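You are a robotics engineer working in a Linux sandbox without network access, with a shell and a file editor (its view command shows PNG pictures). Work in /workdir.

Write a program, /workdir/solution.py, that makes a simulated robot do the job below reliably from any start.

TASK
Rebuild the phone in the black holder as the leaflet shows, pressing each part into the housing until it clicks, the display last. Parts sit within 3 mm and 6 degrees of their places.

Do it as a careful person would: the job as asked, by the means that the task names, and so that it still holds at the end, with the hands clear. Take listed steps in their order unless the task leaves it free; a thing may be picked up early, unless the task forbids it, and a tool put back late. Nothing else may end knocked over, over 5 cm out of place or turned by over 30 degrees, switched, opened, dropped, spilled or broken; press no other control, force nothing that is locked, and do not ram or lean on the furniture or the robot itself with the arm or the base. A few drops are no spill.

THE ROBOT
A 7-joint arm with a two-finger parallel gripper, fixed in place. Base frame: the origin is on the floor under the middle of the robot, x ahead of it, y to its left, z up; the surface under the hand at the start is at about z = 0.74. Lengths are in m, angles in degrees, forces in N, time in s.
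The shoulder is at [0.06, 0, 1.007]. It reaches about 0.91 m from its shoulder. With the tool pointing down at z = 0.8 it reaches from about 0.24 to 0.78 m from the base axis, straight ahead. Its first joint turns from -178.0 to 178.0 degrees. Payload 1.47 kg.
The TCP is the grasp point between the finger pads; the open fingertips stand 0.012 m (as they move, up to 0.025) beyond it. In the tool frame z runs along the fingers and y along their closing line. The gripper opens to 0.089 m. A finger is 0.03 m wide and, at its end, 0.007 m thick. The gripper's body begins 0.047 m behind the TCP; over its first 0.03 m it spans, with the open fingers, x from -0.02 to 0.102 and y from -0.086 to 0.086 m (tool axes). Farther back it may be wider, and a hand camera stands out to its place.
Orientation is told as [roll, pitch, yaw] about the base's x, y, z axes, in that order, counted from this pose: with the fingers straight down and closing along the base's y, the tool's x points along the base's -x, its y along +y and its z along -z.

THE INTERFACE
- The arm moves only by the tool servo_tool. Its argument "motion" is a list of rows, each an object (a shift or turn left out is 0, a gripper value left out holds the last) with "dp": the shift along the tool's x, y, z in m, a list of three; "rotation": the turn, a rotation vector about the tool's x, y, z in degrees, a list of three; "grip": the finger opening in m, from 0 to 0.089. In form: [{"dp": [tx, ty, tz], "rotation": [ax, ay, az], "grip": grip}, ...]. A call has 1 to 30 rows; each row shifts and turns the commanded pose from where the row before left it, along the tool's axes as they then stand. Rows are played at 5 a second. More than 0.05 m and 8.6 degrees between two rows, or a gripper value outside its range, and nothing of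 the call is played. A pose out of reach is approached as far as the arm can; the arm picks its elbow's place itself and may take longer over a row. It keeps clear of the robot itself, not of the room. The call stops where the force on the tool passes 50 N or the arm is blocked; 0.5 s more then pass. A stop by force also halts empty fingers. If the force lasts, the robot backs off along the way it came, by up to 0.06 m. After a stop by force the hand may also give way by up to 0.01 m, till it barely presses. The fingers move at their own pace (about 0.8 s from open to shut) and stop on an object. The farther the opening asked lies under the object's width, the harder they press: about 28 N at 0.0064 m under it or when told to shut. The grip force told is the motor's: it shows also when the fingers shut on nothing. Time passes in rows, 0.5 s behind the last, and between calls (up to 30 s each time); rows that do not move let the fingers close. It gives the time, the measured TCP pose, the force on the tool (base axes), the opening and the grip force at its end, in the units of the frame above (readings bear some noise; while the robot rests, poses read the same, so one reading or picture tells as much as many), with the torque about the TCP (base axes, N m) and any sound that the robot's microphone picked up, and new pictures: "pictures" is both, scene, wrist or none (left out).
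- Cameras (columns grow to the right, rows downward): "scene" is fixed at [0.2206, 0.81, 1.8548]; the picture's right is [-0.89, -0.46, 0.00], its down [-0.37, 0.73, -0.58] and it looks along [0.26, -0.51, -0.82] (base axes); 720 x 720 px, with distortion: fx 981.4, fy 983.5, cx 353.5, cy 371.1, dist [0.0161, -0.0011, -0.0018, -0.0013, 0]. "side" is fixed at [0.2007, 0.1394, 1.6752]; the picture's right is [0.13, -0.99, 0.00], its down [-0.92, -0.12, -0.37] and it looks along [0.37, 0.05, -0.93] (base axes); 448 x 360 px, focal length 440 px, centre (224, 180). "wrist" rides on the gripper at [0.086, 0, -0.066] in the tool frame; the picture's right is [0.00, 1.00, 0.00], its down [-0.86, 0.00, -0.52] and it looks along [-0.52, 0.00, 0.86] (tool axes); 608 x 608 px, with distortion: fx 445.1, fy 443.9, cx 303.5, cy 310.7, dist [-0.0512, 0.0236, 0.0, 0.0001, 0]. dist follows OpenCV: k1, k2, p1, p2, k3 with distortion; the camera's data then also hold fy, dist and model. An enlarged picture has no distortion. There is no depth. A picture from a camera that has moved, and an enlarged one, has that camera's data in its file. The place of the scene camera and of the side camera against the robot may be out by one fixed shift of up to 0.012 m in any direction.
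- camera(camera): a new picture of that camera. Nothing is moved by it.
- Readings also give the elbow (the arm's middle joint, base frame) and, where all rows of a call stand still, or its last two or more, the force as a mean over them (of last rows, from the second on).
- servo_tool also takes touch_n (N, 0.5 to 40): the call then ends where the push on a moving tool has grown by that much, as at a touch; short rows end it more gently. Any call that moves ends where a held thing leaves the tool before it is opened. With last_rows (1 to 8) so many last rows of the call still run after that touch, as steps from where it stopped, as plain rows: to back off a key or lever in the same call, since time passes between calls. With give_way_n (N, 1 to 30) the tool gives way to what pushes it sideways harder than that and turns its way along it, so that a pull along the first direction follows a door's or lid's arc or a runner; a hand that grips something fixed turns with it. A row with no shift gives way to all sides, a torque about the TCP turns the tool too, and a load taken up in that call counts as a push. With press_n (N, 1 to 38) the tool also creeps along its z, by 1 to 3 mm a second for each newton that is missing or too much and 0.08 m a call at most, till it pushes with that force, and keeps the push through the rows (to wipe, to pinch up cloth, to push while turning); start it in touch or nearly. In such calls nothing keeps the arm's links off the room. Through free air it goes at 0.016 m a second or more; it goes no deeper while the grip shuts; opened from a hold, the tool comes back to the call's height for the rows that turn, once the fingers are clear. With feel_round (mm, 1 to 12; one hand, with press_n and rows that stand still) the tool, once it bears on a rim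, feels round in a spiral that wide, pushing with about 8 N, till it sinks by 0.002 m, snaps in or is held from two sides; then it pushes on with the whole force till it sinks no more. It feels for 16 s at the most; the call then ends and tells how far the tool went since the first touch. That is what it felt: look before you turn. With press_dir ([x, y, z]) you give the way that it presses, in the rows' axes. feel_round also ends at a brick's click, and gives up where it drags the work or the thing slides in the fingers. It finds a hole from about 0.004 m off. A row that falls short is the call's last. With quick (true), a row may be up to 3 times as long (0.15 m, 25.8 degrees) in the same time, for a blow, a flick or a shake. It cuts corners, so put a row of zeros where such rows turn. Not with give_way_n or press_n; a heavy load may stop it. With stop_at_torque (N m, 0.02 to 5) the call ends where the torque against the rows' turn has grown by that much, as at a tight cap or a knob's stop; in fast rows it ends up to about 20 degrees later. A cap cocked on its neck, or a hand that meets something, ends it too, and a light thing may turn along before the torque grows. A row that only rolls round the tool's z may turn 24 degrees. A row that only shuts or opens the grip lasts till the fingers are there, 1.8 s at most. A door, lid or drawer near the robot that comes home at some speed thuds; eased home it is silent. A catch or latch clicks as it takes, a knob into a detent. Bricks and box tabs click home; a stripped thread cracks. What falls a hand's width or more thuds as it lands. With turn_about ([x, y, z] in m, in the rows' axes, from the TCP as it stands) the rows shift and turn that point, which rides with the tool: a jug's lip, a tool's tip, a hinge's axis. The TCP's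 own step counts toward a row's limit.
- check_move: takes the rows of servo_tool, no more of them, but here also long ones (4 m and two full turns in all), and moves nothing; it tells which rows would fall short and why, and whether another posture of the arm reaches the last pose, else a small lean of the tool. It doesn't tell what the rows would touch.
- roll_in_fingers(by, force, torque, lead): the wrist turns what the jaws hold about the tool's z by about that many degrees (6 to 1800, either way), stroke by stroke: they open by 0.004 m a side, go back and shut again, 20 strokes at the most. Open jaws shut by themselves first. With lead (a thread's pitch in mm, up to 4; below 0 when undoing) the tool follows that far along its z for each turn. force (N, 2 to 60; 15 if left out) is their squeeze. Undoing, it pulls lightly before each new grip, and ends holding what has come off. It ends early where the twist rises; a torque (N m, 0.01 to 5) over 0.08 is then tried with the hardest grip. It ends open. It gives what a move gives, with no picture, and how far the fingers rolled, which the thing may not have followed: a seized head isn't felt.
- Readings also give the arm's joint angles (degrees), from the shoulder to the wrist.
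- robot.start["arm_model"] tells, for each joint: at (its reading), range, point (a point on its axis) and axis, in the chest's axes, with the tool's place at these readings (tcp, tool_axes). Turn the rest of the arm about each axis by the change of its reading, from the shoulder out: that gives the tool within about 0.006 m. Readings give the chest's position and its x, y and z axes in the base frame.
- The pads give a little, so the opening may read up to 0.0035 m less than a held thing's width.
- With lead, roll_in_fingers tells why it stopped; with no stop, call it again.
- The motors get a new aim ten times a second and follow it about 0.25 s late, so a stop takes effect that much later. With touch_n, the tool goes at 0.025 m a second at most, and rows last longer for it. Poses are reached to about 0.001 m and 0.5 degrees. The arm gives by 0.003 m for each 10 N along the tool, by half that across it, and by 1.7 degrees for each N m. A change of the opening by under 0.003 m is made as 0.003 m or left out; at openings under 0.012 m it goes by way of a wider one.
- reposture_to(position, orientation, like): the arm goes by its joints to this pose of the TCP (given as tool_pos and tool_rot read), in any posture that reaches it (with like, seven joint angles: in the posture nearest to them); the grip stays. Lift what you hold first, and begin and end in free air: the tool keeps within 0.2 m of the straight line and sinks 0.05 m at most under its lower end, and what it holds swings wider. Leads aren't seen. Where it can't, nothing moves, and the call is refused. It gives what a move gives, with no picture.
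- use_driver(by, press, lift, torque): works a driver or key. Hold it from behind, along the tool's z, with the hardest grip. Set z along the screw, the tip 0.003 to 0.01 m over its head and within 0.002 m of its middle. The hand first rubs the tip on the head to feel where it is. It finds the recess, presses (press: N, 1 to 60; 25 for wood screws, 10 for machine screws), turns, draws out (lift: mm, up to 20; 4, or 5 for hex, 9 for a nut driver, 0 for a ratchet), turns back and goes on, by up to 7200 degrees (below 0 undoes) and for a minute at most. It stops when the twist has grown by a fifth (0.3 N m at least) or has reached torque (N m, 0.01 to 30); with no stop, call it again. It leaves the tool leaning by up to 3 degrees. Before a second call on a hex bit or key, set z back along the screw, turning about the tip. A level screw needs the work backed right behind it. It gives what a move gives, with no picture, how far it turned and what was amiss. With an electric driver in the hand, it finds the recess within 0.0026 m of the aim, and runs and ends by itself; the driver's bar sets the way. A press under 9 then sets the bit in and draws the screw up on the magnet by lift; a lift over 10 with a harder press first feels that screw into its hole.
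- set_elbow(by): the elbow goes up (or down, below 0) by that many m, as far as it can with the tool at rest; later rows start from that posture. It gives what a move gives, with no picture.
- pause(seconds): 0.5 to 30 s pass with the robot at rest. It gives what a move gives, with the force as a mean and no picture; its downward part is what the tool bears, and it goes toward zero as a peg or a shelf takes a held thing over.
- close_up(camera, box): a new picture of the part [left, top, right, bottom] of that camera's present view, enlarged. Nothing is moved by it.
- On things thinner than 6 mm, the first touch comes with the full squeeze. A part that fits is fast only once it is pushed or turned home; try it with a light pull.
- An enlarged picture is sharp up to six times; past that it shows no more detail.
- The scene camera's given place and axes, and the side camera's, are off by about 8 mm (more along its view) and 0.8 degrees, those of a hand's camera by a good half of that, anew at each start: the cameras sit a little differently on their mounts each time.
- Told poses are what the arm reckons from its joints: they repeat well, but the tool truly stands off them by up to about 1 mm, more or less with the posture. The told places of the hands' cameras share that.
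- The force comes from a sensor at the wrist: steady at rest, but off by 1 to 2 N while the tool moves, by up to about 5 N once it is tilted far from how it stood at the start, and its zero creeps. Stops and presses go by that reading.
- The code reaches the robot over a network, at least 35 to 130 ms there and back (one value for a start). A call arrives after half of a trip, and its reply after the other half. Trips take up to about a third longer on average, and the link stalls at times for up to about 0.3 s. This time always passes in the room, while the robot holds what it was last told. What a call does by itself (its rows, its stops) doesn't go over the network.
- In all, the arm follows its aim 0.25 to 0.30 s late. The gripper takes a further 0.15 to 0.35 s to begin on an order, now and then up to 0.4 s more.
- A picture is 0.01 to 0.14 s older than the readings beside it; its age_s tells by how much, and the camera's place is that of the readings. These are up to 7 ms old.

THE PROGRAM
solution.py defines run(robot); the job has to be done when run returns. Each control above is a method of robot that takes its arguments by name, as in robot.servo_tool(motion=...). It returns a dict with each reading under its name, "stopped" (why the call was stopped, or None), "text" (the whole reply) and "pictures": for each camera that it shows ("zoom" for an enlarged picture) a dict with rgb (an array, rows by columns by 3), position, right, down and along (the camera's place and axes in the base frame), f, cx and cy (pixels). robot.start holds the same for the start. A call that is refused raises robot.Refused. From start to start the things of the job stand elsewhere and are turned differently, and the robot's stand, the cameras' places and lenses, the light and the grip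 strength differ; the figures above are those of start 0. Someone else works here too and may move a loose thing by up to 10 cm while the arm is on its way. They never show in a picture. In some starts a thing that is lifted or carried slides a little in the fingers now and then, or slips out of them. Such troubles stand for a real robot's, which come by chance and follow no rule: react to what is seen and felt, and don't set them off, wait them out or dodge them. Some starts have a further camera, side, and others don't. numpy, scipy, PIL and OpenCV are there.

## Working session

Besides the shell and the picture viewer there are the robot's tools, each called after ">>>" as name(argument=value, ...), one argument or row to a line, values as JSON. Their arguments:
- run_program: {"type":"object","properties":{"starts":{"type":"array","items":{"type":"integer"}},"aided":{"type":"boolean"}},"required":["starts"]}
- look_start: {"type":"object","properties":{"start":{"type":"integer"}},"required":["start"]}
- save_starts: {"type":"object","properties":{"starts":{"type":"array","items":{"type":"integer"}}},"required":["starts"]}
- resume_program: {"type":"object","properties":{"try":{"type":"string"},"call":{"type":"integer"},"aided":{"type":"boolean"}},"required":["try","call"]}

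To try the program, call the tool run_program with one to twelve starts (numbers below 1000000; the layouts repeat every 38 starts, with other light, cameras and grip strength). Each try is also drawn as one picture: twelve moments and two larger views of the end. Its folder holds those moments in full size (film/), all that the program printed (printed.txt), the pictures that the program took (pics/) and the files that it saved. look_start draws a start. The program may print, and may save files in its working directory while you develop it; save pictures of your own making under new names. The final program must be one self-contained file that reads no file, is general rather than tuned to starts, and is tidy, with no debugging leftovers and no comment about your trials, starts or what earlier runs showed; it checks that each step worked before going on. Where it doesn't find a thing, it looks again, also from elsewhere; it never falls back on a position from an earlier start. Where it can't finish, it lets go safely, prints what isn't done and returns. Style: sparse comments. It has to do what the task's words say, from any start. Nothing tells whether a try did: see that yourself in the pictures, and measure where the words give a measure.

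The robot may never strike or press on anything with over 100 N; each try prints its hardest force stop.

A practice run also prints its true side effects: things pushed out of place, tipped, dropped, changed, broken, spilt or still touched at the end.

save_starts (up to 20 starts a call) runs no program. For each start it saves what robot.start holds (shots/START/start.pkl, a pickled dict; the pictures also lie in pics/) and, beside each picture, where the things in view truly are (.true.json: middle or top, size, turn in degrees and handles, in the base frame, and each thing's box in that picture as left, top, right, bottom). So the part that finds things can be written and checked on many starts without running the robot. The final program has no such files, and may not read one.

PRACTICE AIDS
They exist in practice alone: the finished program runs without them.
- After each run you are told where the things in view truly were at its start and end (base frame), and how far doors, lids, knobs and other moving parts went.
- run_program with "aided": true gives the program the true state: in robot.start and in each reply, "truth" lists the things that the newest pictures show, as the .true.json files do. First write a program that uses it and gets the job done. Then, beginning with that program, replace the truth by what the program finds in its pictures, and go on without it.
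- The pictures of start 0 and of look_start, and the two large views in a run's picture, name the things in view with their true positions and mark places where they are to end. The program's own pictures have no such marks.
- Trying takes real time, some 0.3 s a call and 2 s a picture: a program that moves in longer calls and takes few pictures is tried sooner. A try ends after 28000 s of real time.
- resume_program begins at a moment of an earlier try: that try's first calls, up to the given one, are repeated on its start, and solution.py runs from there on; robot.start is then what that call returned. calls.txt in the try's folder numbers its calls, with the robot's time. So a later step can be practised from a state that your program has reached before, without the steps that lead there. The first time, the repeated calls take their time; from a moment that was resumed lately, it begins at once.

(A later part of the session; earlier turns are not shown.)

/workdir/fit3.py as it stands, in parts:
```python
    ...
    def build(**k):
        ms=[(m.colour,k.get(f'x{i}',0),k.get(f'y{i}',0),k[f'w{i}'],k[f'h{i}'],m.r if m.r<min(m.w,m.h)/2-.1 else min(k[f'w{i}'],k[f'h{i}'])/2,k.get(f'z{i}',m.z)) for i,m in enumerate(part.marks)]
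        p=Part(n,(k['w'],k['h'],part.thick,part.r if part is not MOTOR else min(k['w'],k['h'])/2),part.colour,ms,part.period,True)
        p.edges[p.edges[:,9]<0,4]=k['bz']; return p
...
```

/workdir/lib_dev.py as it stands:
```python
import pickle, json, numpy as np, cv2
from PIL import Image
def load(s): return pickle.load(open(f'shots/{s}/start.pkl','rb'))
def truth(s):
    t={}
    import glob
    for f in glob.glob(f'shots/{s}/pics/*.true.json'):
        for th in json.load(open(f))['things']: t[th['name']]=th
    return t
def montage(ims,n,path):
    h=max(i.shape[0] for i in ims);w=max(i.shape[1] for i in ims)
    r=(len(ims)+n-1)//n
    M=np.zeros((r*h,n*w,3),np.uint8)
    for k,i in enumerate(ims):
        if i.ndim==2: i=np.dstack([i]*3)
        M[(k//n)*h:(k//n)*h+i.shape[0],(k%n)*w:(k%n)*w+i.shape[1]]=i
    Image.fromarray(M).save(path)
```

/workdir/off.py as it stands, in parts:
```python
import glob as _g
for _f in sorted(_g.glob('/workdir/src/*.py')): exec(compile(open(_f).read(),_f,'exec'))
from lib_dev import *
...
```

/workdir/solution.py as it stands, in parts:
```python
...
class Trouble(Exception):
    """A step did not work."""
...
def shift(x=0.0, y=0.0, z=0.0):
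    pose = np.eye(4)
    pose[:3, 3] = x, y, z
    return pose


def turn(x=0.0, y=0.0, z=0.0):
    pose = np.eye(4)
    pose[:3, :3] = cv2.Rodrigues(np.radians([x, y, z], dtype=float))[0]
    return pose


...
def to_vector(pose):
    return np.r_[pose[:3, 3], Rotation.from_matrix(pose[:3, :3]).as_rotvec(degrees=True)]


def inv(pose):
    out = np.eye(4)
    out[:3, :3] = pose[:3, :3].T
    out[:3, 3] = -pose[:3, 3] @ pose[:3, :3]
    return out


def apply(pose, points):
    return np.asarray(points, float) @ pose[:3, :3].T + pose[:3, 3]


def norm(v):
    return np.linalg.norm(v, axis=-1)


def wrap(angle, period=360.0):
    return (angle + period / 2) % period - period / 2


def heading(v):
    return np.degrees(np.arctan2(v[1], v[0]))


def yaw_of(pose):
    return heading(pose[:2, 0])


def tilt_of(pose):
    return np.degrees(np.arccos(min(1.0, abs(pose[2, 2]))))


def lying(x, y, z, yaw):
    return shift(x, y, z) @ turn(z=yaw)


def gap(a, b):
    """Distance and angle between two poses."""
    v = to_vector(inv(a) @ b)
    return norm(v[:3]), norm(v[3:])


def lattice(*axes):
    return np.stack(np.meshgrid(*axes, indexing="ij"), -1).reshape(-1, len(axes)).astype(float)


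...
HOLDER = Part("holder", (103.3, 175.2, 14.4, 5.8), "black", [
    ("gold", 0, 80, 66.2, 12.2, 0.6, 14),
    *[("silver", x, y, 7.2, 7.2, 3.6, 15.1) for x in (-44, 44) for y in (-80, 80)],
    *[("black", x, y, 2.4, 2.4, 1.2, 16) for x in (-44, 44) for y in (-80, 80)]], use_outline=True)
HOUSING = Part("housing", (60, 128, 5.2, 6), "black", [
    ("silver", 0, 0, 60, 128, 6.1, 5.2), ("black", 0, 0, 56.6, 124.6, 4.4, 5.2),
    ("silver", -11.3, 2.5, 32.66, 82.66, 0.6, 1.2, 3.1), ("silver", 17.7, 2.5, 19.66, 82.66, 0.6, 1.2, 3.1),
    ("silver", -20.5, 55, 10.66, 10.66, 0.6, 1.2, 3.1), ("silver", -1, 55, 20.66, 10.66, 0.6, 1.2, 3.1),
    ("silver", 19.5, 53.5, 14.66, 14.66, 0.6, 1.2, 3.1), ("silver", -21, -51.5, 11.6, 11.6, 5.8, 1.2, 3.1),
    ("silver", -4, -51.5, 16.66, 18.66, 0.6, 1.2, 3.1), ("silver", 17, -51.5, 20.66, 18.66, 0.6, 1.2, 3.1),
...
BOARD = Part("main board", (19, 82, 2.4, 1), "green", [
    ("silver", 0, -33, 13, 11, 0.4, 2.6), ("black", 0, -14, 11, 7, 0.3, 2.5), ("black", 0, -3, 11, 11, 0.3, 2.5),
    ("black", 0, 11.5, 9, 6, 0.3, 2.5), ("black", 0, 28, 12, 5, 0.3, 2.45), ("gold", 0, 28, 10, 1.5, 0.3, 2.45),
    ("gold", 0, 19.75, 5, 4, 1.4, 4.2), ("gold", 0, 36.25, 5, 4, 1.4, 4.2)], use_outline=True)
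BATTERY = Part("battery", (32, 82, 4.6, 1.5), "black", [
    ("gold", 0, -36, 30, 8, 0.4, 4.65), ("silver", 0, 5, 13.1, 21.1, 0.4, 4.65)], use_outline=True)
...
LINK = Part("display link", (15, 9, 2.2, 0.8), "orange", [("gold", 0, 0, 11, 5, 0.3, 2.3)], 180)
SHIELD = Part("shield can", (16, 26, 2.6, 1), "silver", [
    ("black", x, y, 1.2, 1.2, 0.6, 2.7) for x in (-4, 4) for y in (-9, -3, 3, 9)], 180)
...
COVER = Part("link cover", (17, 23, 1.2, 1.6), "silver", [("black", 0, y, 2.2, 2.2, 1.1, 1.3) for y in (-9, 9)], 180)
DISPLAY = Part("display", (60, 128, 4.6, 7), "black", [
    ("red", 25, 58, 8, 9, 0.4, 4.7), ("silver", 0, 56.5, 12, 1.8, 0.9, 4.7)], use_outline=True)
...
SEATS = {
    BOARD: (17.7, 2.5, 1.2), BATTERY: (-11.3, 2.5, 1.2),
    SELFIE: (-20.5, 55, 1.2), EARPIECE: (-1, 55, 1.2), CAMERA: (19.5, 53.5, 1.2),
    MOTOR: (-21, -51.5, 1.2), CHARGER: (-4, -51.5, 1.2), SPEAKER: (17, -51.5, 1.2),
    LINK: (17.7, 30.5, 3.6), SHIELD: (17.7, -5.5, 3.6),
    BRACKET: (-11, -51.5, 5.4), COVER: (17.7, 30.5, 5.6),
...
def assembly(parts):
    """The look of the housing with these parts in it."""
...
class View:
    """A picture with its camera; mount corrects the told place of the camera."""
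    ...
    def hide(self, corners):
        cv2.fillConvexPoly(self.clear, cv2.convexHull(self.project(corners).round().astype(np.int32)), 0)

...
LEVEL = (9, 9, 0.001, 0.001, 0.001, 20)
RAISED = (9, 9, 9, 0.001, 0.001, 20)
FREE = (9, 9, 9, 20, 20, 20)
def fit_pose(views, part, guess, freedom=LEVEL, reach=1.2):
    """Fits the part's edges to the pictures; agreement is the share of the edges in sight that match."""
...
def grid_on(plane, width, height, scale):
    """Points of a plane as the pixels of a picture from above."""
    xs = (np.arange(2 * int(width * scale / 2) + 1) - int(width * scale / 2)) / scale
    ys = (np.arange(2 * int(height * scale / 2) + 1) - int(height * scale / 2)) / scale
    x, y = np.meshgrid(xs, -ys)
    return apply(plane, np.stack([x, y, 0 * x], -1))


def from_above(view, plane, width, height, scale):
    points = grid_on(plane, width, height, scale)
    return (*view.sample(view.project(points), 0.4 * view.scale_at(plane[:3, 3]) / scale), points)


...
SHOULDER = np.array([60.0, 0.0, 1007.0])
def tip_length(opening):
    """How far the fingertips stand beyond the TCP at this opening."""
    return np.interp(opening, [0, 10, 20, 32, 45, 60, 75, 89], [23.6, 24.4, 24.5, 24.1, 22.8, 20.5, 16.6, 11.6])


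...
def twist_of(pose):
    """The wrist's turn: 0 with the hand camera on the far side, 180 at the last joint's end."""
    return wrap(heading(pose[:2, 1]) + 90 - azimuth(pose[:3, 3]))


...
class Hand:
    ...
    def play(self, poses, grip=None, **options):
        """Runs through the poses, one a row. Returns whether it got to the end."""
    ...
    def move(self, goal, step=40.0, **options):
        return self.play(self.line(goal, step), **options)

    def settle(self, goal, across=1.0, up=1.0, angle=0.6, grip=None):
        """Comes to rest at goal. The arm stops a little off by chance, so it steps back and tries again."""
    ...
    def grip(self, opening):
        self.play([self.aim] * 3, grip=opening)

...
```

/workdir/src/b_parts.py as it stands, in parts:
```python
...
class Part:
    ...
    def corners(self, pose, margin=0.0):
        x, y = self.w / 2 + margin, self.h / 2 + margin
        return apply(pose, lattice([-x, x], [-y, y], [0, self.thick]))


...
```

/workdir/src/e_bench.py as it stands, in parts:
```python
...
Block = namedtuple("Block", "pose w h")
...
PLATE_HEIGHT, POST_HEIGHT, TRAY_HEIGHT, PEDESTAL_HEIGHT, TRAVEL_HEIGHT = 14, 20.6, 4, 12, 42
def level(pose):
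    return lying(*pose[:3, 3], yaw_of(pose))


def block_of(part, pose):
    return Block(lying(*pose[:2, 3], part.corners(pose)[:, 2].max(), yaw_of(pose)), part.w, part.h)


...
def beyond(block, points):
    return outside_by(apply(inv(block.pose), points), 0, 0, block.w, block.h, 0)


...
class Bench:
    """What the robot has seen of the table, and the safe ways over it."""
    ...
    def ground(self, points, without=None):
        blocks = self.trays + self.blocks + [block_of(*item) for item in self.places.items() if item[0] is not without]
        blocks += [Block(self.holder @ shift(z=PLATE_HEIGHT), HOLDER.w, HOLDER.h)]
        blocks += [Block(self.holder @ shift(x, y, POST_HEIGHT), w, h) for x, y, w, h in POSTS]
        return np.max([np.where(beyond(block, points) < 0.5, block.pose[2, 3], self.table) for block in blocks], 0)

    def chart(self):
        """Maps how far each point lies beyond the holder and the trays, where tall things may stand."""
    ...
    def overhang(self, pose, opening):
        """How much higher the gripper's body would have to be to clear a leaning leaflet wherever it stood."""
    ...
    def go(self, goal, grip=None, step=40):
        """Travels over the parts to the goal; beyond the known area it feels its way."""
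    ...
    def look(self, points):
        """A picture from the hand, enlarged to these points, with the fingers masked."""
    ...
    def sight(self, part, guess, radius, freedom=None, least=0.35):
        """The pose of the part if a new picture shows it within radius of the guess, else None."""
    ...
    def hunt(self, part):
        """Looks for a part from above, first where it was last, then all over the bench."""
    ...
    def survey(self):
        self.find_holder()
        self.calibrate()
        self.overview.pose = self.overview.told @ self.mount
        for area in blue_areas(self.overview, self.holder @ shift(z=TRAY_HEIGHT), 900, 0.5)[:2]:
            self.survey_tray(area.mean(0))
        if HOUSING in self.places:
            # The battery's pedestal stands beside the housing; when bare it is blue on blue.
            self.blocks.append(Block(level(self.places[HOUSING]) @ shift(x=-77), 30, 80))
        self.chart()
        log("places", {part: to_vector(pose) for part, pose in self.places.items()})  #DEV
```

View /workdir/m.png

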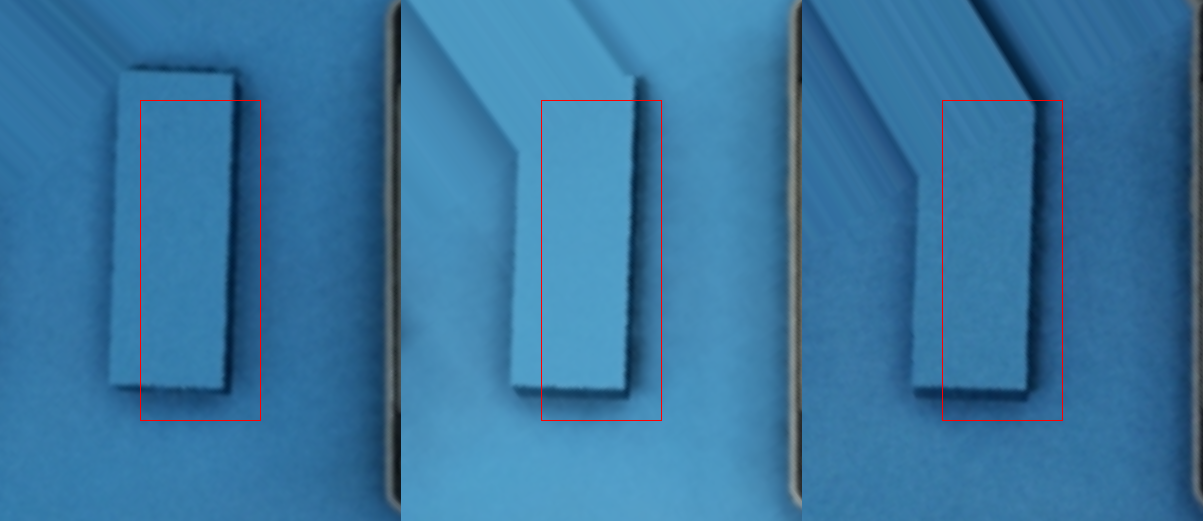

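```bash
cd /workdir && sed -i 's/@ shift(x=-77), 30, 80/@ shift(-84.5, 8), 31, 80/' src/e_bench.py && cat > src/f_job.py <<'EOF'

# ---------------------------------------------------------------- grasps

# facing: where the hand camera points, in the part's frame; offset: along that way; pitch: the lean about the
# closing line; roll: the share of the part's sideways tilt that the hand follows; slack: the spare opening.
Style = namedtuple("Style", "facing offset pitch roll slack")
Grasp = namedtuple("Grasp", "style tool width opening depth")

# In the phone, the short parts are held from the side: the fingers miss the posts and the camera the leaflet.
LENGTHWISE = (HOUSING, BOARD, BATTERY, SHIELD, DISPLAY)


def seat_facings(part, facing):
    """The facings in the phone that a part held this way allows."""
    return [f for f in ((90,) if part in LENGTHWISE else (0, 180)) if not part.period or (f - facing) % part.period == 0]


def grasp_at(part, pose, style):
    width = part.w if style.facing % 180 else part.h
    frame = pose @ turn(z=style.facing)
    ahead, side = frame[:3, 0], frame[:3, 1]
    slope = np.degrees(np.arcsin(side[2]))
    axes = turn(z=heading(side) - 90) @ turn(x=180 + style.roll * slope) @ turn(y=style.pitch)
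    slant = -np.arcsin(axes[:3, 2] @ ahead)
    depth = max(3.6 if part.big and part.thick > 4 else 2.8, min(2.8 + 8 * abs(slant), 4.2))
    # A slanted pad bears near its lower corner only.
    bearing = np.sign(slant) * max(15 - 1 / max(np.tan(abs(slant)), 0.01), 0)
    reach = (depth - (15 - abs(bearing)) * np.sin(abs(slant))) / np.cos(slant)
    edges = apply(inv(axes) @ frame, lattice([style.offset], [-width / 2, width / 2], [part.thick, 0]))
    width = np.ptp(edges[:, 1])
    tool = axes @ shift(edges[0, 0] - bearing, edges[:, 1].mean(), edges[::2, 2].max() + reach - tip_length(width))
    return Grasp(style, tool, width, min(width + style.slack, 88.8), depth)


def plan_grasp(bench, part, failed, direct):
    """The best way to take the part; direct asks for one that lets it go straight into the phone."""
    pose, options = bench.places[part], []
    for facing in (0, 90, 180, 270):
        length = part.h if facing % 180 else part.w
        offsets = np.linspace(-1, 1, 7) * min(length / 2 - 10, 27) if part.big else [0]
        for style in itertools.product([facing], offsets, range(-42, 43, 6), (1, 0.5, 0) if tilt_of(pose) > 4 else [1], (10, 5)):
            style = Style(*style)
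            cost = 0.15 * abs(style.offset) + 0.3 * abs(style.pitch) + 3 * (style.slack < 10) + 4 * (length < 40 and part.big)
            cost += 6 * (1 - style.roll) + sum(30 / (1 + abs(style.offset - f.offset) / 10) for f in failed if f.facing == facing)
            if direct and not (seat_facings(part, facing) and style.roll == 1):
                cost += 15 if part.thick > 4 else 1000
            options.append((cost, style))
    best = np.inf, None
    for cost, style in sorted(options):
        if cost >= best[0]:
            break
        grasp = grasp_at(part, pose, style)
        cost += strain(grasp.tool) + 0.15 * bench.overhang(grasp.tool, grasp.opening)
        if grasp.width < 84 and cost < best[0]:
            tips = np.r_[fingertips(grasp.tool, grasp.width), fingertips(grasp.tool, grasp.opening)]
            body = apply(grasp.tool, lattice([-25, 108], [-60, 60], [-47]))
            cost += 12 * max((bench.ground(tips, part) - tips[:, 2]).max(), 0) + 5 * max(bench.table + 32 - body[:, 2].min(), 0)
            best = min(best, (cost, style))
    log("plan", part, best)  #DEV
    return best[1]


# ---------------------------------------------------------------- the job

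class Job:
    def __init__(self, robot):
        self.hand = Hand(robot)
        self.bench = Bench(robot, self.hand)
        self.held = self.width = self.hold = None
        self.failed = []

    def held_pose(self):
        return self.hand.pose @ inv(self.hold)

    def check_hold(self):
        if self.hand.opening < self.width - 2.2:
            part, self.held = self.held, None
            self.bench.places[part] = lying(*self.held_pose()[:2, 3], self.bench.table + 6, yaw_of(self.held_pose()))
            raise Trouble(f"the {part} slipped out")

    def carry(self, goal):
        try:
            self.bench.go(goal, step=25)
        finally:
            self.check_hold()

    def release(self, slack):
        self.bench.places[self.held], self.held = self.held_pose(), None
        self.hand.grip(self.width + slack)
        self.hand.rise(12, 6)

    def approach(self, part, direct):
        """Stands over the part, wherever it lies by now, and returns the grasp to use."""
        bench = self.bench
        for _ in range(5):
            if part not in bench.places:
                bench.hunt(part)
            guess = bench.places[part]
            grasp = grasp_at(part, guess, plan_grasp(bench, part, self.failed, direct))
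            bench.go(shift(z=28) @ grasp.tool, grip=min(grasp.opening + 20, 89))
            pose = bench.sight(part, guess, 15)
            if pose is None:
                bench.hunt(part)
                continue
            bench.places[part] = pose
            if gap(guess, pose)[0] < (4 if part.big else 12) and gap(guess, pose)[1] < 8:
                return grasp_at(part, pose, grasp.style)
        raise Trouble(f"the {part} is not where it was seen")

    def pick(self, part, direct=True):
        hand, bench = self.hand, self.bench
        grasp = self.approach(part, direct)
        pose = bench.places[part]
        by_touch = not (part.big and part.thick > 4) and tilt_of(pose) < 3
        if by_touch:
            pose = level(pose)
            top = pose[2, 3] + part.thick
            hand.settle(shift(z=top + 8 - lowest(grasp.tool, 0)) @ grasp.tool, 2, 2, grip=0)
            if not hand.feel_down(16):
                raise Trouble(f"the {part} was not felt")
            ray = pose[:3, 3] - bench.lens.pose[:3, 3]
            log("touch", hand.tip - top)  #DEV
            pose = shift(*ray / ray[2] * (np.clip(hand.tip - top, -1, 1) if part.big else hand.tip - top)) @ pose
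            hand.rise(6)
            grasp = grasp_at(part, pose, grasp.style)
        hand.settle(shift(*9 * pose[:3, 2]) @ grasp.tool, grip=grasp.opening)
        hand.grip(grasp.opening)
        seen = bench.sight(part, pose, 4, LEVEL if by_touch else FREE)
        if seen is None or gap(seen, pose)[0] > 6:
            raise Trouble(f"the {part} has moved")
        pose = bench.places[part] = seen
        grasp = grasp_at(part, pose, grasp.style)
        hand.settle(shift(*6 * pose[:3, 2]) @ grasp.tool, 0.7, 2)
        if hand.move(grasp.tool, 1, touch_n=3):
            hand.settle(grasp.tool, 1, 0.2 if by_touch else 0.4)
        log("depth", grasp.depth - hand.pose[2, 3] + grasp.tool[2, 3], hand.force)  #DEV
        if hand.pose[2, 3] - grasp.tool[2, 3] > grasp.depth - 2.2:
            self.failed.append(grasp.style)
            raise Trouble(f"something is in the fingers' way at the {part}")
        hand.grip(grasp.width - 3)
        if part.big:
            hand.grip(grasp.width - 6.2)
        self.held, self.width, self.hold = part, grasp.width, inv(pose) @ hand.pose
        hand.rise(22, 8)
        if not -2.2 < hand.opening - grasp.width < 2:
            self.failed.append(grasp.style)
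        self.check_hold()
        del bench.places[part]
        if part is not BATTERY:
            bench.blocks.append(Block(level(pose), part.w - 3, part.h - 3))
        self.look_in_hand(3)
        return grasp.style

    def look_in_hand(self, radius):
        part, guess = self.held, self.held_pose()
        pose = self.bench.sight(part, guess, radius, FREE if part.big else LEVEL, 0.45)
        if pose is not None:
            if not part.big:
                pose = pose @ turn(z=wrap(yaw_of(inv(pose) @ self.hand.pose), 90))
            self.hold = inv(pose) @ self.hand.pose

    def park(self, style):
        """Lays the held part on a clear patch of the table, turned as in the phone."""
        hand, bench, part = self.hand, self.bench, self.held
        edge = self.held_pose() @ turn(z=style.facing)
        pitch = np.degrees(np.arcsin(hand.pose[:3, 2] @ edge[:3, 0]))
        self.hold = grasp_at(part, np.eye(4), style._replace(pitch=pitch)).tool
        options = []
        for spot in apply(bench.holder, lattice(range(-160, 161, 20), range(-260, -79, 20), [0])):
            rgb, clear, points = from_above(bench.overview, shift(*spot), 100, 100, 0.3)
            near = points[norm(points - spot) < 55]
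            cost = rgb.std((0, 1)).sum() / 3 + 30 * (1 - clear.mean()) + 20 * (bench.ground(near).max() - bench.table)
            cost += 0.1 * norm(spot - bench.holder[:3, 3]) + 0.1 * max(420 - norm(spot[:2] - SHOULDER[:2]), 0)
            options.append((cost, tuple(spot)))
        spot = min(options)[1]
        goals = {yaw: lying(*spot, yaw_of(bench.holder) + yaw) @ self.hold for yaw in range(-180, 180, 15)}
        goal = goals[min(goals, key=lambda yaw: strain(goals[yaw]) + (yaw / 60) ** 2)]
        self.carry(shift(z=30) @ goal)
        touched = hand.feel_down(36, 3)
        self.check_hold()
        if not touched:
            raise Trouble(f"there was nothing to lay the {part} on")
        self.release(8)

    def seat(self, part):
        bench = self.bench
        return bench.holder @ shift(z=PLATE_HEIGHT) if part is HOUSING else bench.phone @ shift(*SEATS[part])

    def watch_phone(self):
        """Finds the phone anew, or the holder while that is empty."""
        bench = self.bench
        model, guess = (HOLDER, bench.holder) if bench.phone is None else (assembly(bench.fitted), bench.phone)
        view = bench.look(model.corners(guess, 5))
        if self.held:
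            view.hide(self.held.corners(self.held_pose(), 1))
        fit = max((fit_pose([view], model, guess, RAISED, reach) for reach in (1.2, 3)), key=lambda f: f.agreement)
        log("phone", to_vector(inv(guess) @ fit.pose), fit.agreement, fit.visible)  #DEV
        if fit.agreement > 0.5 and bench.phone is None:
            bench.holder = fit.pose
        elif fit.agreement > 0.5:
            bench.phone = fit.pose

    def lay_in(self, style):
        hand, bench, part = self.hand, self.bench, self.held
        holds = [turn(z=facing - style.facing) @ self.hold for facing in seat_facings(part, style.facing)]
        self.hold = min(holds, key=lambda hold: strain(self.seat(part) @ hold) + 0.01 * abs(twist_of(self.seat(part) @ hold) - twist_of(hand.pose)))
        posts = bench.holder[2, 3] + POST_HEIGHT
        hover = max(8.5 if part is HOUSING else 6, posts + 2 - lowest(self.seat(part) @ self.hold, self.width))
        self.carry(shift(z=hover + 2) @ self.seat(part) @ self.hold)
        for attempt in range(6):
            if attempt == 0 and part is not DISPLAY:
                self.watch_phone()
            self.look_in_hand(3)
            off = to_vector(inv(self.seat(part)) @ self.held_pose())
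            log("over", off)  #DEV
            if attempt and norm(off[:2]) + np.radians(abs(off[5])) * part.radius < 0.55:
                break
            hand.settle(shift(z=hover) @ self.seat(part) @ self.hold, 0.35)
            self.check_hold()
        hand.feel_down(hover + 3)
        self.check_hold()
        log("put", to_vector(inv(self.seat(part)) @ self.held_pose()))  #DEV
        self.release(4)

    def press(self, part, pose):
        """Presses on the part with shut fingers. Returns whether it clicked."""
        hand, bench = self.hand, self.bench
        facing = 90 if part in LENGTHWISE else 180 * (abs(yaw_of(inv(bench.phone) @ hand.pose)) > 90)
        x, y, z = SEATS[part]
        tool = bench.phone @ lying(14 if part in (LINK, COVER) else x, y, z + part.thick + tip_length(0), facing) @ turn(x=180)
        hand.settle(shift(z=9) @ tool, grip=0)
        hand.grip(0)
        hand.feel_down(12)
        log("felt", hand.pose[2, 3] - tool[2, 3])  #DEV
        for force in (7, 13, 20, 28):
            if hand.clicks == self.clicks:
                hand.play([hand.aim] * 5, press_n=force)
                log("press", force, to_vector(inv(tool) @ hand.pose), hand.force)  #DEV
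        hand.rise(25)
        hand.aim = hand.pose.copy()
        hand.settle(shift(z=18) @ tool, 2, 2, grip=min(part.w + 25, 89))
        hand.grip(min(part.w + 25, 89))
        bench.sight(part, self.seat(part), 3)  #DEV
        return hand.clicks > self.clicks

    def install(self, part):
        bench = self.bench
        self.clicks = self.hand.clicks
        style = self.pick(part)
        if not seat_facings(part, style.facing) or style.roll < 1:
            self.park(style)
            return False
        self.lay_in(style)
        pose = bench.sight(part, self.seat(part) @ shift(z=0 if part is HOUSING else 1.5), 5)
        if part is HOUSING:
            off = to_vector(inv(self.seat(part)) @ pose)
            if norm(off[:2]) > 3 or abs(off[2]) > 1.5 or tilt_of(pose) > 1.2:
                bench.places[part] = pose
                return False
            bench.phone = level(pose)
        elif self.press(part, pose):
            bench.fitted.append(part)
        else:
            print("NO CLICK", part)
            bench.fitted.append(part)
        del bench.places[part]
        return True

    def clear_battery(self):
        """Takes the battery aside if it lies on or next to the holder or another part."""
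        bench = self.bench
        if BATTERY not in bench.places:
            bench.hunt(BATTERY)
        others = [block_of(HOLDER, bench.holder)] + [block_of(*item) for item in bench.places.items() if item[0] is not BATTERY]
        points = grid_on(bench.places[BATTERY], BATTERY.w, BATTERY.h, 0.25)
        if len(bench.places) <= len(SEATS) or min(beyond(block, points).min() for block in others) < 22:
            self.park(self.pick(BATTERY, direct=False))
        return True

    def recover(self):
        hand = self.hand
        if self.held:
            hand.feel_down(60, 3)
            self.release(6)
        hand.rise(15)

    def persist(self, step, *args):
        self.failed = []
        for _ in range(6):
            try:
                if step(*args):
                    return
            except Trouble as trouble:
                print(f"Trying again: {trouble}.")
                log("TROUBLE", trouble)  #DEV
                self.recover()
        raise Trouble("a step kept failing")

    def rebuild(self):
        self.bench.survey()
        checkpoint(self, "survey")  #DEV
        self.persist(self.clear_battery)
        for part in [HOUSING, *SEATS]:
            checkpoint(self, part.name)  #DEV
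            self.persist(self.install, part)


def run(robot):
    job = Job(robot)
    try:
        job.rebuild()
        print("The phone is rebuilt.")
    except (Trouble, robot.Refused) as trouble:
        print(f"Stopped: {trouble}.")
EOF
cat > devlog.py <<'EOF'

# ---- development only
import pickle, base64, zlib, traceback
np.set_printoptions(precision=2, suppress=True, linewidth=250, legacy='1.25')
_LOG = open('log.txt', 'w', buffering=1); _CALLS = open('moves.txt', 'w', buffering=1)
_S = dict(t=0, n=0, pic=0, truth={})
def _r(a):
    if isinstance(a, (float, np.floating)): return round(float(a), 2)
    if isinstance(a, (list, tuple)): return [_r(x) for x in a]
    if isinstance(a, np.ndarray): return _r(a.tolist())
    if isinstance(a, dict): return {k: _r(v) for k, v in a.items()}
    return a
def log(*a): print(f"[{_S['t']:.0f} c{_S['n']} p{_S['pic']}]", *map(_r, a), file=_LOG)
def log_reply(h, r):
    _S['t'] = r['time_s']
    print(f"[{_S['t']} c{_S['n']}]", h.pose[:3, 3], 'tip', round(h.tip, 2), 'tw', round(twist_of(h.pose)), 'F', h.force, 'g', round(h.opening, 1), r['finger_force'], np.round(h.joints).astype(int), r.get('heard', ''), (r['stopped'] or '')[:70], file=_CALLS)
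def log_view(v, r):
    _S['pic'] += 1
    d = {k: x for k, x in v.__dict__.items() if k not in ('rgb', 'blurred', 'clear')}
    d['jpg'] = cv2.imencode('.jpg', np.uint8(v.rgb), [cv2.IMWRITE_JPEG_QUALITY, 97, cv2.IMWRITE_JPEG_SAMPLING_FACTOR, cv2.IMWRITE_JPEG_SAMPLING_FACTOR_444])[1]; d['mask'] = cv2.imencode('.png', v.clear)[1]
    d['truth'] = r.get('truth')
    pickle.dump(d, open(f"v{_S['pic']}.pkl", 'wb'))
class _Counting:
    def __init__(s, robot): s._r = robot; s.start = robot.start; s.Refused = robot.Refused
    def __getattr__(s, name):
        f = getattr(s._r, name)
        def call(**k):
            _S['n'] += 1
            return f(**k)
        return call
class _Stop(Exception): pass
_ALL = {p.name: p for p in [HOUSING, *SEATS]}
def checkpoint(job, name):
    b = job.bench
    st = {k: v for k, v in b.__dict__.items() if k not in ('robot', 'hand', 'lens', 'overview', 'unknown', 'places', 'fitted', 'trays', 'blocks')}
    st.update(trays=[tuple(t) for t in b.trays], blocks=[tuple(t) for t in b.blocks], places={p.name: v for p, v in b.places.items()}, fitted=[p.name for p in b.fitted],
              lens={k: getattr(b.lens, k) for k in ('f', 'centre', 'dist')}, aim=job.hand.aim, n=_S['n'], name=name,
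              overview=dict({k: getattr(b.overview, k) for k in ('f', 'centre', 'dist', 'pose')}, jpg=cv2.imencode('.jpg', np.uint8(b.overview.rgb))[1]))
    pickle.dump(st, open('state_' + name.replace(' ', '_') + '.pkl', 'wb'))
    log('=====', name)
    if name == STOP_AT: raise _Stop()
def _restore(robot):
    st = pickle.loads(zlib.decompress(base64.b64decode(STATE)))
    def view(d):
        v = View.__new__(View); v.__dict__.update(d); v.blurred = {}
        v.rgb = np.float32(cv2.imdecode(d['jpg'], 1)) if 'jpg' in d else np.zeros((608, 608, 3), np.float32); v.clear = np.ones((608, 608), np.uint8); return v
    robot.start['pictures'] = {'wrist': dict(rgb=np.zeros((608, 608, 3)), position=[0, 0, 0], right=[1, 0, 0], down=[0, 1, 0], along=[0, 0, 1], f=1, cx=0, cy=0)}
    job = Job(robot); _S['n'] = st.pop('n'); job.hand.aim = st.pop('aim'); name = st.pop('name')
    st.update(trays=[Block(*t) for t in st['trays']], blocks=[Block(*t) for t in st['blocks']], places={_ALL[k]: v for k, v in st['places'].items()}, fitted=[_ALL[k] for k in st['fitted']], lens=view(st['lens']), overview=view(st['overview']))
    job.bench.__dict__.update(st); job.bench.chart()
    return job, name
_run = run
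def run(robot):
    robot = _Counting(robot)
    try:
        if not STATE: return _run(robot)
        job, name = _restore(robot)
        if 'experiment' in globals(): return experiment(job)
        if name == 'survey': job.persist(job.clear_battery); name = 'housing'
        names = list(_ALL)
        for n in names[names.index(name):]:
            checkpoint(job, n); job.persist(job.install, _ALL[n])
    except _Stop: pass
    except Exception:
        log('CRASH', traceback.format_exc()); print(traceback.format_exc()[-500:])
EOF
cat > build.py <<'EOF'
"""build.py final | build.py [stop=NAME] [state=RUN:NAME] [exp=FILE]"""
import sys,glob,base64,zlib,pickle,re
src=''.join(open(f).read() for f in sorted(glob.glob('src/*.py')))
if sys.argv[1:]==['final']:
    out=''.join(l for l in src.splitlines(True) if '#DEV' not in l)
else:
    o=dict(a.split('=') for a in sys.argv[1:]); st=''
    if 'state' in o:
        r,n=o['state'].split(':'); raw=open(f'runs/{r}/state_{n}.pkl','rb').read(); st=base64.b64encode(zlib.compress(raw)).decode(); print('resume call',pickle.loads(raw)['n'])
    out=src+open('devlog.py').read()+f"STOP_AT={o.get('stop','').replace('_',' ')!r}\nSTATE={st!r}\n"+(open(o['exp']).read() if 'exp' in o else '')
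compile(out,'solution.py','exec'); open('solution.py','w').write(out)
EOF
cat >> off.py <<'EOF'
def log(*a): print(*a)
def VV(run,n):
    d=pickle.load(open(_g.glob(f'/workdir/runs/{run}/v{n}.pkl')[0],'rb')); v=View.__new__(View); v.__dict__.update(d); v.blurred={}
    v.rgb=np.float32(cv2.imdecode(d['jpg'],1)); v.clear=cv2.imdecode(d['mask'],0); return v
def ST(run,n): return pickle.load(open(f'/workdir/runs/{run}/state_{n}.pkl','rb'))
EOF
cat > mv.py <<'EOF'
import sys
from off import *
ims=[];run=None
for a in sys.argv[1:]:
    if '_' in a: run=a; continue
    v=VV(run,a); im=(255*(v.rgb/255)**.7).astype(np.uint8)
    cv2.drawContours(im,cv2.findContours(1-v.clear,cv2.RETR_LIST,cv2.CHAIN_APPROX_SIMPLE)[0],-1,(255,0,255),1)
    cv2.putText(im,run[4:]+' '+a,(5,25),0,.9,(255,0,0),2); ims.append(im)
k=608 if len(ims)<=2 else 400 if len(ims)<=8 else 300
montage([cv2.resize(i,(k,k),interpolation=cv2.INTER_AREA) for i in ims],min(len(ims),4 if len(ims)<=8 else 6),'m.png')
EOF
python build.py stop=selfie_camera
```

```text
(no output)
```

>>> run_program(
  starts=[2,17],
)

```text
start 2: the program ran to its end; ended at 134 s after 99 calls; force stops 0; side effects: none; picture: runs/017_start2/film.png
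truly, at the start (base frame, m): phone housing middle [0.672, 0.243, 0.755], turned -109.0 degrees; main board middle [0.733, 0.385, 0.754], turned -109.0 degrees; flat battery middle [0.786, 0.413, 0.75], turned 126.0 degrees; main camera middle [0.701, -0.145, 0.754], turned -77.0 degrees; earpiece middle [0.632, -0.153, 0.754], turned -87.0 degrees; selfie camera middle [0.708, -0.2, 0.754], turned -88.0 degrees; loudspeaker middle [0.538, -0.083, 0.754], turned -78.0 degrees; charging module middle [0.546, -0.153, 0.754], turned -89.0 degrees; vibration motor middle [0.638, -0.208, 0.754], turned -83.0 degrees; shield can middle [0.552, 0.278, 0.753], turned -107.0 degrees; display link middle [0.572, 0.33, 0.753], turned -116.0 degrees; link cover middle [0.592, 0.381, 0.752], turned -108.0 degrees; motor bracket middle [0.613, 0.437, 0.752], turned -115.0 degrees; display panel middle [0.662, -0.067, 0.752], turned -85.0 degrees; green wide plug middle [0.482, -0.463, 0.744], turned -90.0 degrees; small parts board middle [0.625, -0.134, 0.746], turned -83.0 degrees
truly, at the end (base frame, m): phone housing middle [0.66, 0.09, 0.757], turned -90.0 degrees; main board middle [0.733, 0.385, 0.754], turned -109.0 degrees; flat battery middle [0.459, 0.129, 0.742], turned -149.0 degrees; main camera middle [0.701, -0.145, 0.754], turned -77.0 degrees; earpiece middle [0.632, -0.153, 0.754], turned -87.0 degrees; selfie camera middle [0.708, -0.2, 0.754], turned -88.0 degrees; loudspeaker middle [0.538, -0.083, 0.754], turned -78.0 degrees; charging module middle [0.546, -0.153, 0.754], turned -89.0 degrees; vibration motor middle [0.638, -0.208, 0.754], turned -83.0 degrees; shield can middle [0.552, 0.278, 0.753], turned -107.0 degrees; display link middle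 [0.572, 0.33, 0.753], turned -116.0 degrees; link cover middle [0.592, 0.381, 0.752], turned -108.0 degrees; motor bracket middle [0.613, 0.437, 0.752], turned -115.0 degrees; display panel middle [0.662, -0.067, 0.752], turned -85.0 degrees; small parts board middle [0.625, -0.134, 0.746], turned -83.0 degrees; large parts board middle [0.657, 0.329, 0.746], turned -111.0 degrees
)
    ~~~~~~~~~~~^^
  File "solution.py", line 1133, in rebuild
    self.persist(self.install, part)
    ~~~~~~~~~~~~^^^^^^^^^^^^^^^^^^^^
  File "solution.py", line 1119, in persist
    if step(*args):
       ~~~~^^^^^^^
  File "solution.py", line 1084, in install
    off = to_vector(inv(self.seat(part)) @ pose)
                    ~~~~~~~~~~~~~~~~~~~~~^~~~~~
ValueError: matmul: Input operand 1 does not have enough dimensions (has 0, gufunc core with signature (n?,k),(k,m?)->(n?,m?) requires 1)

start 17: the program ran to its end; ended at 128 s after 104 calls; force stops 0; side effects: none; picture: runs/017_start17/film.png
truly, at the start (base frame, m): phone housing middle [0.631, 0.267, 0.755], turned -100.0 degrees; main board middle [0.667, 0.418, 0.754], turned -100.0 degrees; flat battery middle [0.505, 0.265, 0.752], turned 80.0 degrees; main camera middle [0.597, -0.124, 0.754], turned -112.0 degrees; earpiece middle [0.535, -0.092, 0.754], turned -122.0 degrees; selfie camera middle [0.571, -0.173, 0.754], turned -123.0 degrees; loudspeaker middle [0.496, 0.018, 0.754], turned -113.0 degrees; charging module middle [0.464, -0.044, 0.754], turned -124.0 degrees; vibration motor middle [0.509, -0.141, 0.754], turned -118.0 degrees; shield can middle [0.507, 0.282, 0.755], turned -97.0 degrees; display link middle [0.518, 0.336, 0.753], turned -107.0 degrees; link cover middle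 [0.529, 0.39, 0.752], turned -99.0 degrees; motor bracket middle [0.541, 0.449, 0.752], turned -106.0 degrees; display panel middle [0.608, -0.038, 0.752], turned -120.0 degrees; large parts board middle [0.602, 0.35, 0.746], turned -102.0 degrees
truly, at the end (base frame, m): phone housing middle [0.66, 0.14, 0.757], turned -90.0 degrees; main board middle [0.667, 0.418, 0.754], turned -100.0 degrees; flat battery middle [0.461, 0.159, 0.742], turned -150.0 degrees; main camera middle [0.597, -0.124, 0.754], turned -112.0 degrees; earpiece middle [0.535, -0.092, 0.754], turned -122.0 degrees; selfie camera middle [0.571, -0.173, 0.754], turned -123.0 degrees; loudspeaker middle [0.496, 0.018, 0.754], turned -113.0 degrees; charging module middle [0.464, -0.044, 0.754], turned -124.0 degrees; vibration motor middle [0.509, -0.141, 0.754], turned -118.0 degrees; shield can middle [0.506, 0.281, 0.753], turned -97.0 degrees; display link middle [0.518, 0.337, 0.753], turned -107.0 degrees; link cover middle [0.529, 0.391, 0.752], turned -99.0 degrees; display panel middle [0.608, -0.038, 0.752], turned -120.0 degrees; large parts board middle [0.602, 0.35, 0.746], turned -102.0 degrees; phone leaflet middle [0.876, 0.055, 0.873], turned -86.0 degrees; small parts board middle [0.539, -0.072, 0.746], turned -118.0 degrees
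)
    ~~~~~~~~~~~^^
  File "solution.py", line 1133, in rebuild
    self.persist(self.install, part)
    ~~~~~~~~~~~~^^^^^^^^^^^^^^^^^^^^
  File "solution.py", line 1119, in persist
    if step(*args):
       ~~~~^^^^^^^
  File "solution.py", line 1084, in install
    off = to_vector(inv(self.seat(part)) @ pose)
                    ~~~~~~~~~~~~~~~~~~~~~^~~~~~
ValueError: matmul: Input operand 1 does not have enough dimensions (has 0, gufunc core with signature (n?,k),(k,m?)->(n?,m?) requires 1)
```

```bash
cd /workdir; wc -l src/*; cut -c1-330 runs/017_start2/log.txt | head -75; tail -3 runs/017_start2/calls.txt | cut -c1-200; grep -E "plan|depth|mount|TROUBLE|tray" runs/017_start17/log.txt | cut -c1-400
```

```text
   82 src/a_geom.py
  123 src/b_parts.py
  205 src/c_view.py
  144 src/d_hand.py
  274 src/e_bench.py
  314 src/f_job.py
 1142 total
[7 c5 p2] sight holder [[0.85, [-1.2, -0.81, 3.34, 0.3, 0.52, 0.15]]]
[11 c8 p3] shot 0.85 [659.68, 94.24, 743.31, 0.57, 0.15, -89.86]
[11 c8 p3] mount [-0.0, -0.0, -0.0, -0.31, 0.38, 0.04, 658.55, 92.31, 743.33, -89.86] [0.0, 0.0, 0.0, 0.09, 0.15, 0.0]
[16 c11 p4] shot 0.56 [662.8, 88.3, 744.69, 1.06, 3.62, -88.48]
[16 c11 p4] mount [4.57, 0.96, 1.09, -0.01, 0.45, -2.93, 659.37, 88.74, 743.11, -86.38] [-0.23, 0.17, -1.98, 1.38, 1.6, -2.61, 0.23, -0.17, 1.98, -0.6, 13.75, 2.4]
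[24 c14 p5] shot 0.83 [660.68, 90.22, 743.19, -1.17, 1.16, -87.31]
[24 c14 p5] mount [2.94, -1.15, 4.66, -0.22, 0.4, -0.44, 660.03, 89.45, 739.31, -89.3] [-0.59, 0.02, -1.86, 0.51, 0.36, -0.4, 0.48, -0.25, 1.67, -6.97, 14.6, 6.1, 0.07, 0.23, 0.02, -1.18, 0.47, -0.81]
[37 c22 p7] shot 0.8 [658.8, 89.5, 739.13, 0.23, 0.22, -89.44]
[37 c22 p7] mount [2.91, -0.9, 3.15, -0.27, 0.38, -0.16, 659.77, 89.56, 740.73, -89.61] [-0.14, -0.15, -1.57, 0.27, 0.27, -0.23, 1.78, 0.38, 1.86, -7.64, 14.82, 6.41, -0.58, 0.69, 0.23, -0.49, 0.37, -0.48, -0.24, -1.24, -0.28, -0.2, 0.79, -0.36, -0.01]
[43 c28 p9] sight battery [[0.89, [-0.02, -2.76, -3.63, 9.01, 6.27, 0.59]]]
[43 c29 p10] sight housing [[0.88, [-1.14, -0.24, 1.87, -0.19, -0.38, 0.73]]]
[43 c30 p11] sight main board [[0.85, [-0.23, -0.96, 1.97, -0.26, 1.13, 0.79]]]
[43 c31 p12] sight display [[0.14, [3.95, 1.77, -1.02, 0.83, 2.89, 2.02]], [0.14, [3.95, 1.77, -1.02, 0.83, 2.89, 2.02]]]
[43 c32 p13] sight display [[0.09, [0.26, 1.27, -0.17, -1.75, -2.14, 5.32]], [0.1, [-0.43, 0.03, 3.14, -2.67, -2.38, 5.03]]]
[43 c34 p15] sight shield can [[0.87, [-0.01, -0.16, 0.05, -0.0, 0.0, 2.72]]]
[43 c35 p16] sight display link [[0.94, [-0.41, 0.05, -1.35, 0.0, -0.0, -6.54]]]
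[43 c36 p17] sight charging module [[0.02, [-0.03, -0.67, -0.24, 0.0, -0.0, 9.53]]]
[43 c37 p18] sight charging module [[0.02, [-0.94, -0.75, -0.21, 0.0, -0.0, 9.29]]]
[43 c38 p19] sight charging module [[0.02, [1.15, -0.66, -0.3, -0.0, -0.0, 5.38]]]
[43 c38 p19] tray [658.36, 327.57, 744.73, 0.0, 0.0, 68.77] [244.4, 252.5] [[[591.54, 379.27, 755.73, 0.0, 0.0, 68.77], [16.0, 22.0]], [[612.8, 435.38, 755.73, 0.0, 0.0, 64.69], [30.56, 11.54]]]
[57 c42 p21] sight display [[0.89, [-0.02, 0.72, -2.02, -0.88, -0.42, -0.37]]]
[57 c44 p23] sight charging module [[0.96, [-0.22, -0.1, -1.13, 0.0, -0.0, 0.4]]]
[57 c45 p24] sight earpiece [[1.0, [-0.27, 0.07, 1.09, 0.0, -0.0, 2.43]]]
[57 c46 p25] sight main camera [[1.01, [-0.39, -0.15, 0.33, 0.0, 0.0, 2.54]]]
[57 c47 p26] sight loudspeaker [[0.97, [0.59, -0.39, 2.67, -0.0, 0.0, 1.42]]]
[57 c48 p27] sight vibration motor [[1.01, [-0.31, 0.26, 1.23, -0.0, -0.0, -0.0]]]
[57 c49 p28] sight selfie camera [[0.89, [-0.83, 0.85, 4.29, -0.0, 0.0, 11.55]]]
[57 c49 p28] tray [625.4, -136.39, 744.73, 0.0, 0.0, 6.84] [250.47, 221.94] [[[591.54, 379.27, 755.73, 0.0, 0.0, 68.77], [16.0, 22.0]], [[612.8, 435.38, 755.73, 0.0, 0.0, 64.69], [30.56, 11.54]]]
[57 c49 p28] places {battery: [785.02, 413.44, 747.1, -1.77, 13.43, 125.52], housing: [672.27, 242.24, 752.59, -0.49, -0.07, -108.88], main board: [732.09, 385.26, 752.7, 0.91, 1.01, -108.82], shield can: [551.67, 277.29, 750.77, -0.0, 0.0, -106.89], display link: [571.03, 328.85, 749.37, 0.0, -0.0, -116.15], display: [660.75, -
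[57 c49 p28] ===== survey
[57 c49 p28] plan battery [14.87, [270, -27.0, 36, 1, 10]]
[67 c52 p29] sight battery [[0.71, [-1.48, 0.49, 0.7, 0.18, -0.18, -0.02]]]
[70 c55 p30] sight battery [[0.65, [-0.16, 0.06, 0.29, -0.07, 0.31, 0.02]]]
[74 c58 p30] depth 4.11 [-0.13, 0.56, 1.13]
[78 c62 p31] sight battery [[0.76, [-0.22, -0.38, -0.09, -0.29, 0.28, 0.81]]]
[98 c70 p31] ===== housing
[98 c70 p31] plan housing [0.08, [90, 0.0, 0, 1, 10]]
[106 c74 p32] sight housing [[0.76, [0.49, -0.46, 0.1, 0.16, 0.47, 0.0]]]
[109 c77 p33] sight housing [[0.77, [-0.22, -0.31, 0.18, -0.01, 0.04, 0.0]]]
[113 c80 p33] depth 3.49 [0.16, 0.09, -0.02]
[117 c84 p34] sight housing [[0.73, [0.82, -0.03, 0.03, -0.05, 0.0, 0.21]]]
[122 c88 p35] phone [0.4, -0.45, -0.25, -0.0, 0.0, -0.02] 0.98 0.75
[122 c89 p36] sight housing [[0.45, [0.58, 0.21, -0.37, 0.06, 0.03, 0.04]], [0.07, [-0.32, 4.29, 1.63, 3.87, 1.69, -162.68]]]
[122 c89 p36] over [-0.1, 0.38, 9.56, 0.17, 0.26, -0.19]
[124 c91 p37] sight housing [[0.47, [-0.36, -0.08, 0.56, 0.03, -0.05, -0.02]], [0.05, [-0.95, 2.3, 2.53, 4.84, 2.61, -158.47]]]
[124 c91 p37] over [-0.46, 0.3, 9.02, 0.2, 0.21, -0.21]
[128 c95 p38] sight housing [[0.45, [-0.15, 0.06, -0.27, -0.05, 0.04, 0.04]], [0.05, [1.79, -0.19, 0.19, 3.81, -0.04, -144.47]]]
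[128 c95 p38] over [0.13, 0.04, 8.53, 0.3, -0.29, -0.01]
[131 c96 p38] put [-0.11, 0.16, 0.63, 0.1, -0.19, -0.01]
[134 c99 p39] sight housing [[0.3, [-0.34, 0.3, 0.27, -0.04, 0.13, 0.02]], [0.08, [-3.65, -5.6, 1.02, -4.91, 2.89, -125.25]]]
[134 c99 p39] CRASH Traceback (most recent call last):
  File "solution.py", line 1198, in run
    if not STATE: return _run(robot)
                         ~~~~^^^^^^^
  File "solution.py", line 1139, in run
    job.rebuild()
    ~~~~~~~~~~~^^
  File "solution.py", line 1133, in rebuild
    self.persist(self.install, part)
    ~~~~~~~~~~~~^^^^^^^^^^^^^^^^^^^^
  File "solution.py", line 1119, in persist
    if step(*args):
       ~~~~^^^^^^^
  File "solution.py", line 1084, in install
    off = to_vector(inv(self.seat(part)) @ pose)
                    ~~~~~~~~~~~~~~~~~~~~~^~~~~~
ValueError: matmul: Input operand 1 does not have enough dimensions (has 0, gufunc core with signature (n?,k),(k,m?)->(n?,m?) requires 1)

97 132.3 s servo_tool
98 133.5 s servo_tool
99 133.5 s close_up
[11 c8 p3] mount [0.0, -0.0, 0.0, -0.36, -0.13, -0.01, 660.85, 141.86, 745.29, -90.11] [-0.0, 0.0, -0.0, 0.14, -0.02, 0.0]
[16 c11 p4] mount [2.48, 2.16, 1.19, -0.27, -0.11, -0.04, 659.65, 138.98, 744.27, -90.09] [0.0, -0.02, 0.11, 0.62, 0.03, 0.04, -0.0, 0.02, -0.11, -0.1, 0.49, -0.04]
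[23 c14 p5] mount [1.41, 0.83, 4.97, -0.23, -0.07, -0.19, 660.6, 139.93, 740.36, -89.96] [-0.54, -0.22, 0.14, 0.83, -0.04, 0.14, 0.35, -0.15, -0.29, 0.15, 0.34, 0.03, 0.14, 0.39, 0.14, 0.38, -0.11, -0.17]
[36 c23 p8] mount [1.64, 0.98, 4.56, -0.23, -0.12, -0.16, 660.53, 140.01, 740.79, -90.0] [-0.18, -0.31, 0.14, 0.77, 0.15, 0.19, 0.75, -0.13, -0.27, 0.25, 0.37, 0.02, 0.07, 0.68, 0.16, 0.28, -0.17, -0.18, -0.58, -0.14, -0.04, -0.04, 0.1, -0.03, -0.01]
[42 c38 p20] tray [604.7, 347.49, 744.79, 0.0, 0.0, 78.42] [241.24, 250.33] [[[529.59, 389.86, 755.79, 0.0, 0.0, 81.79], [16.27, 22.67]], [[541.62, 448.19, 755.79, 0.0, 0.0, 78.42], [30.0, 12.0]], [[518.65, 336.02, 755.79, 0.0, 0.0, 78.42], [15.0, 10.0]], [[507.05, 286.85, 755.79, 0.0, 0.0, 78.42], [4.0, 25.0]]]
[54 c58 p38] tray [542.08, -74.39, 744.79, 0.0, 0.0, 62.4] [221.56, 250.22] [[[529.59, 389.86, 755.79, 0.0, 0.0, 81.79], [16.27, 22.67]], [[541.62, 448.19, 755.79, 0.0, 0.0, 78.42], [30.0, 12.0]], [[518.65, 336.02, 755.79, 0.0, 0.0, 78.42], [15.0, 10.0]], [[507.05, 286.85, 755.79, 0.0, 0.0, 78.42], [4.0, 25.0]]]
[54 c58 p38] plan battery [3.04, [270, 0.0, 0, 1, 10]]
[74 c68 p40] depth 3.9 [-0.16, -0.08, 0.14]
[95 c78 p41] plan housing [0.07, [90, 0.0, 0, 1, 10]]
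[110 c88 p43] depth 3.9 [-0.17, -0.03, 0.15]
```

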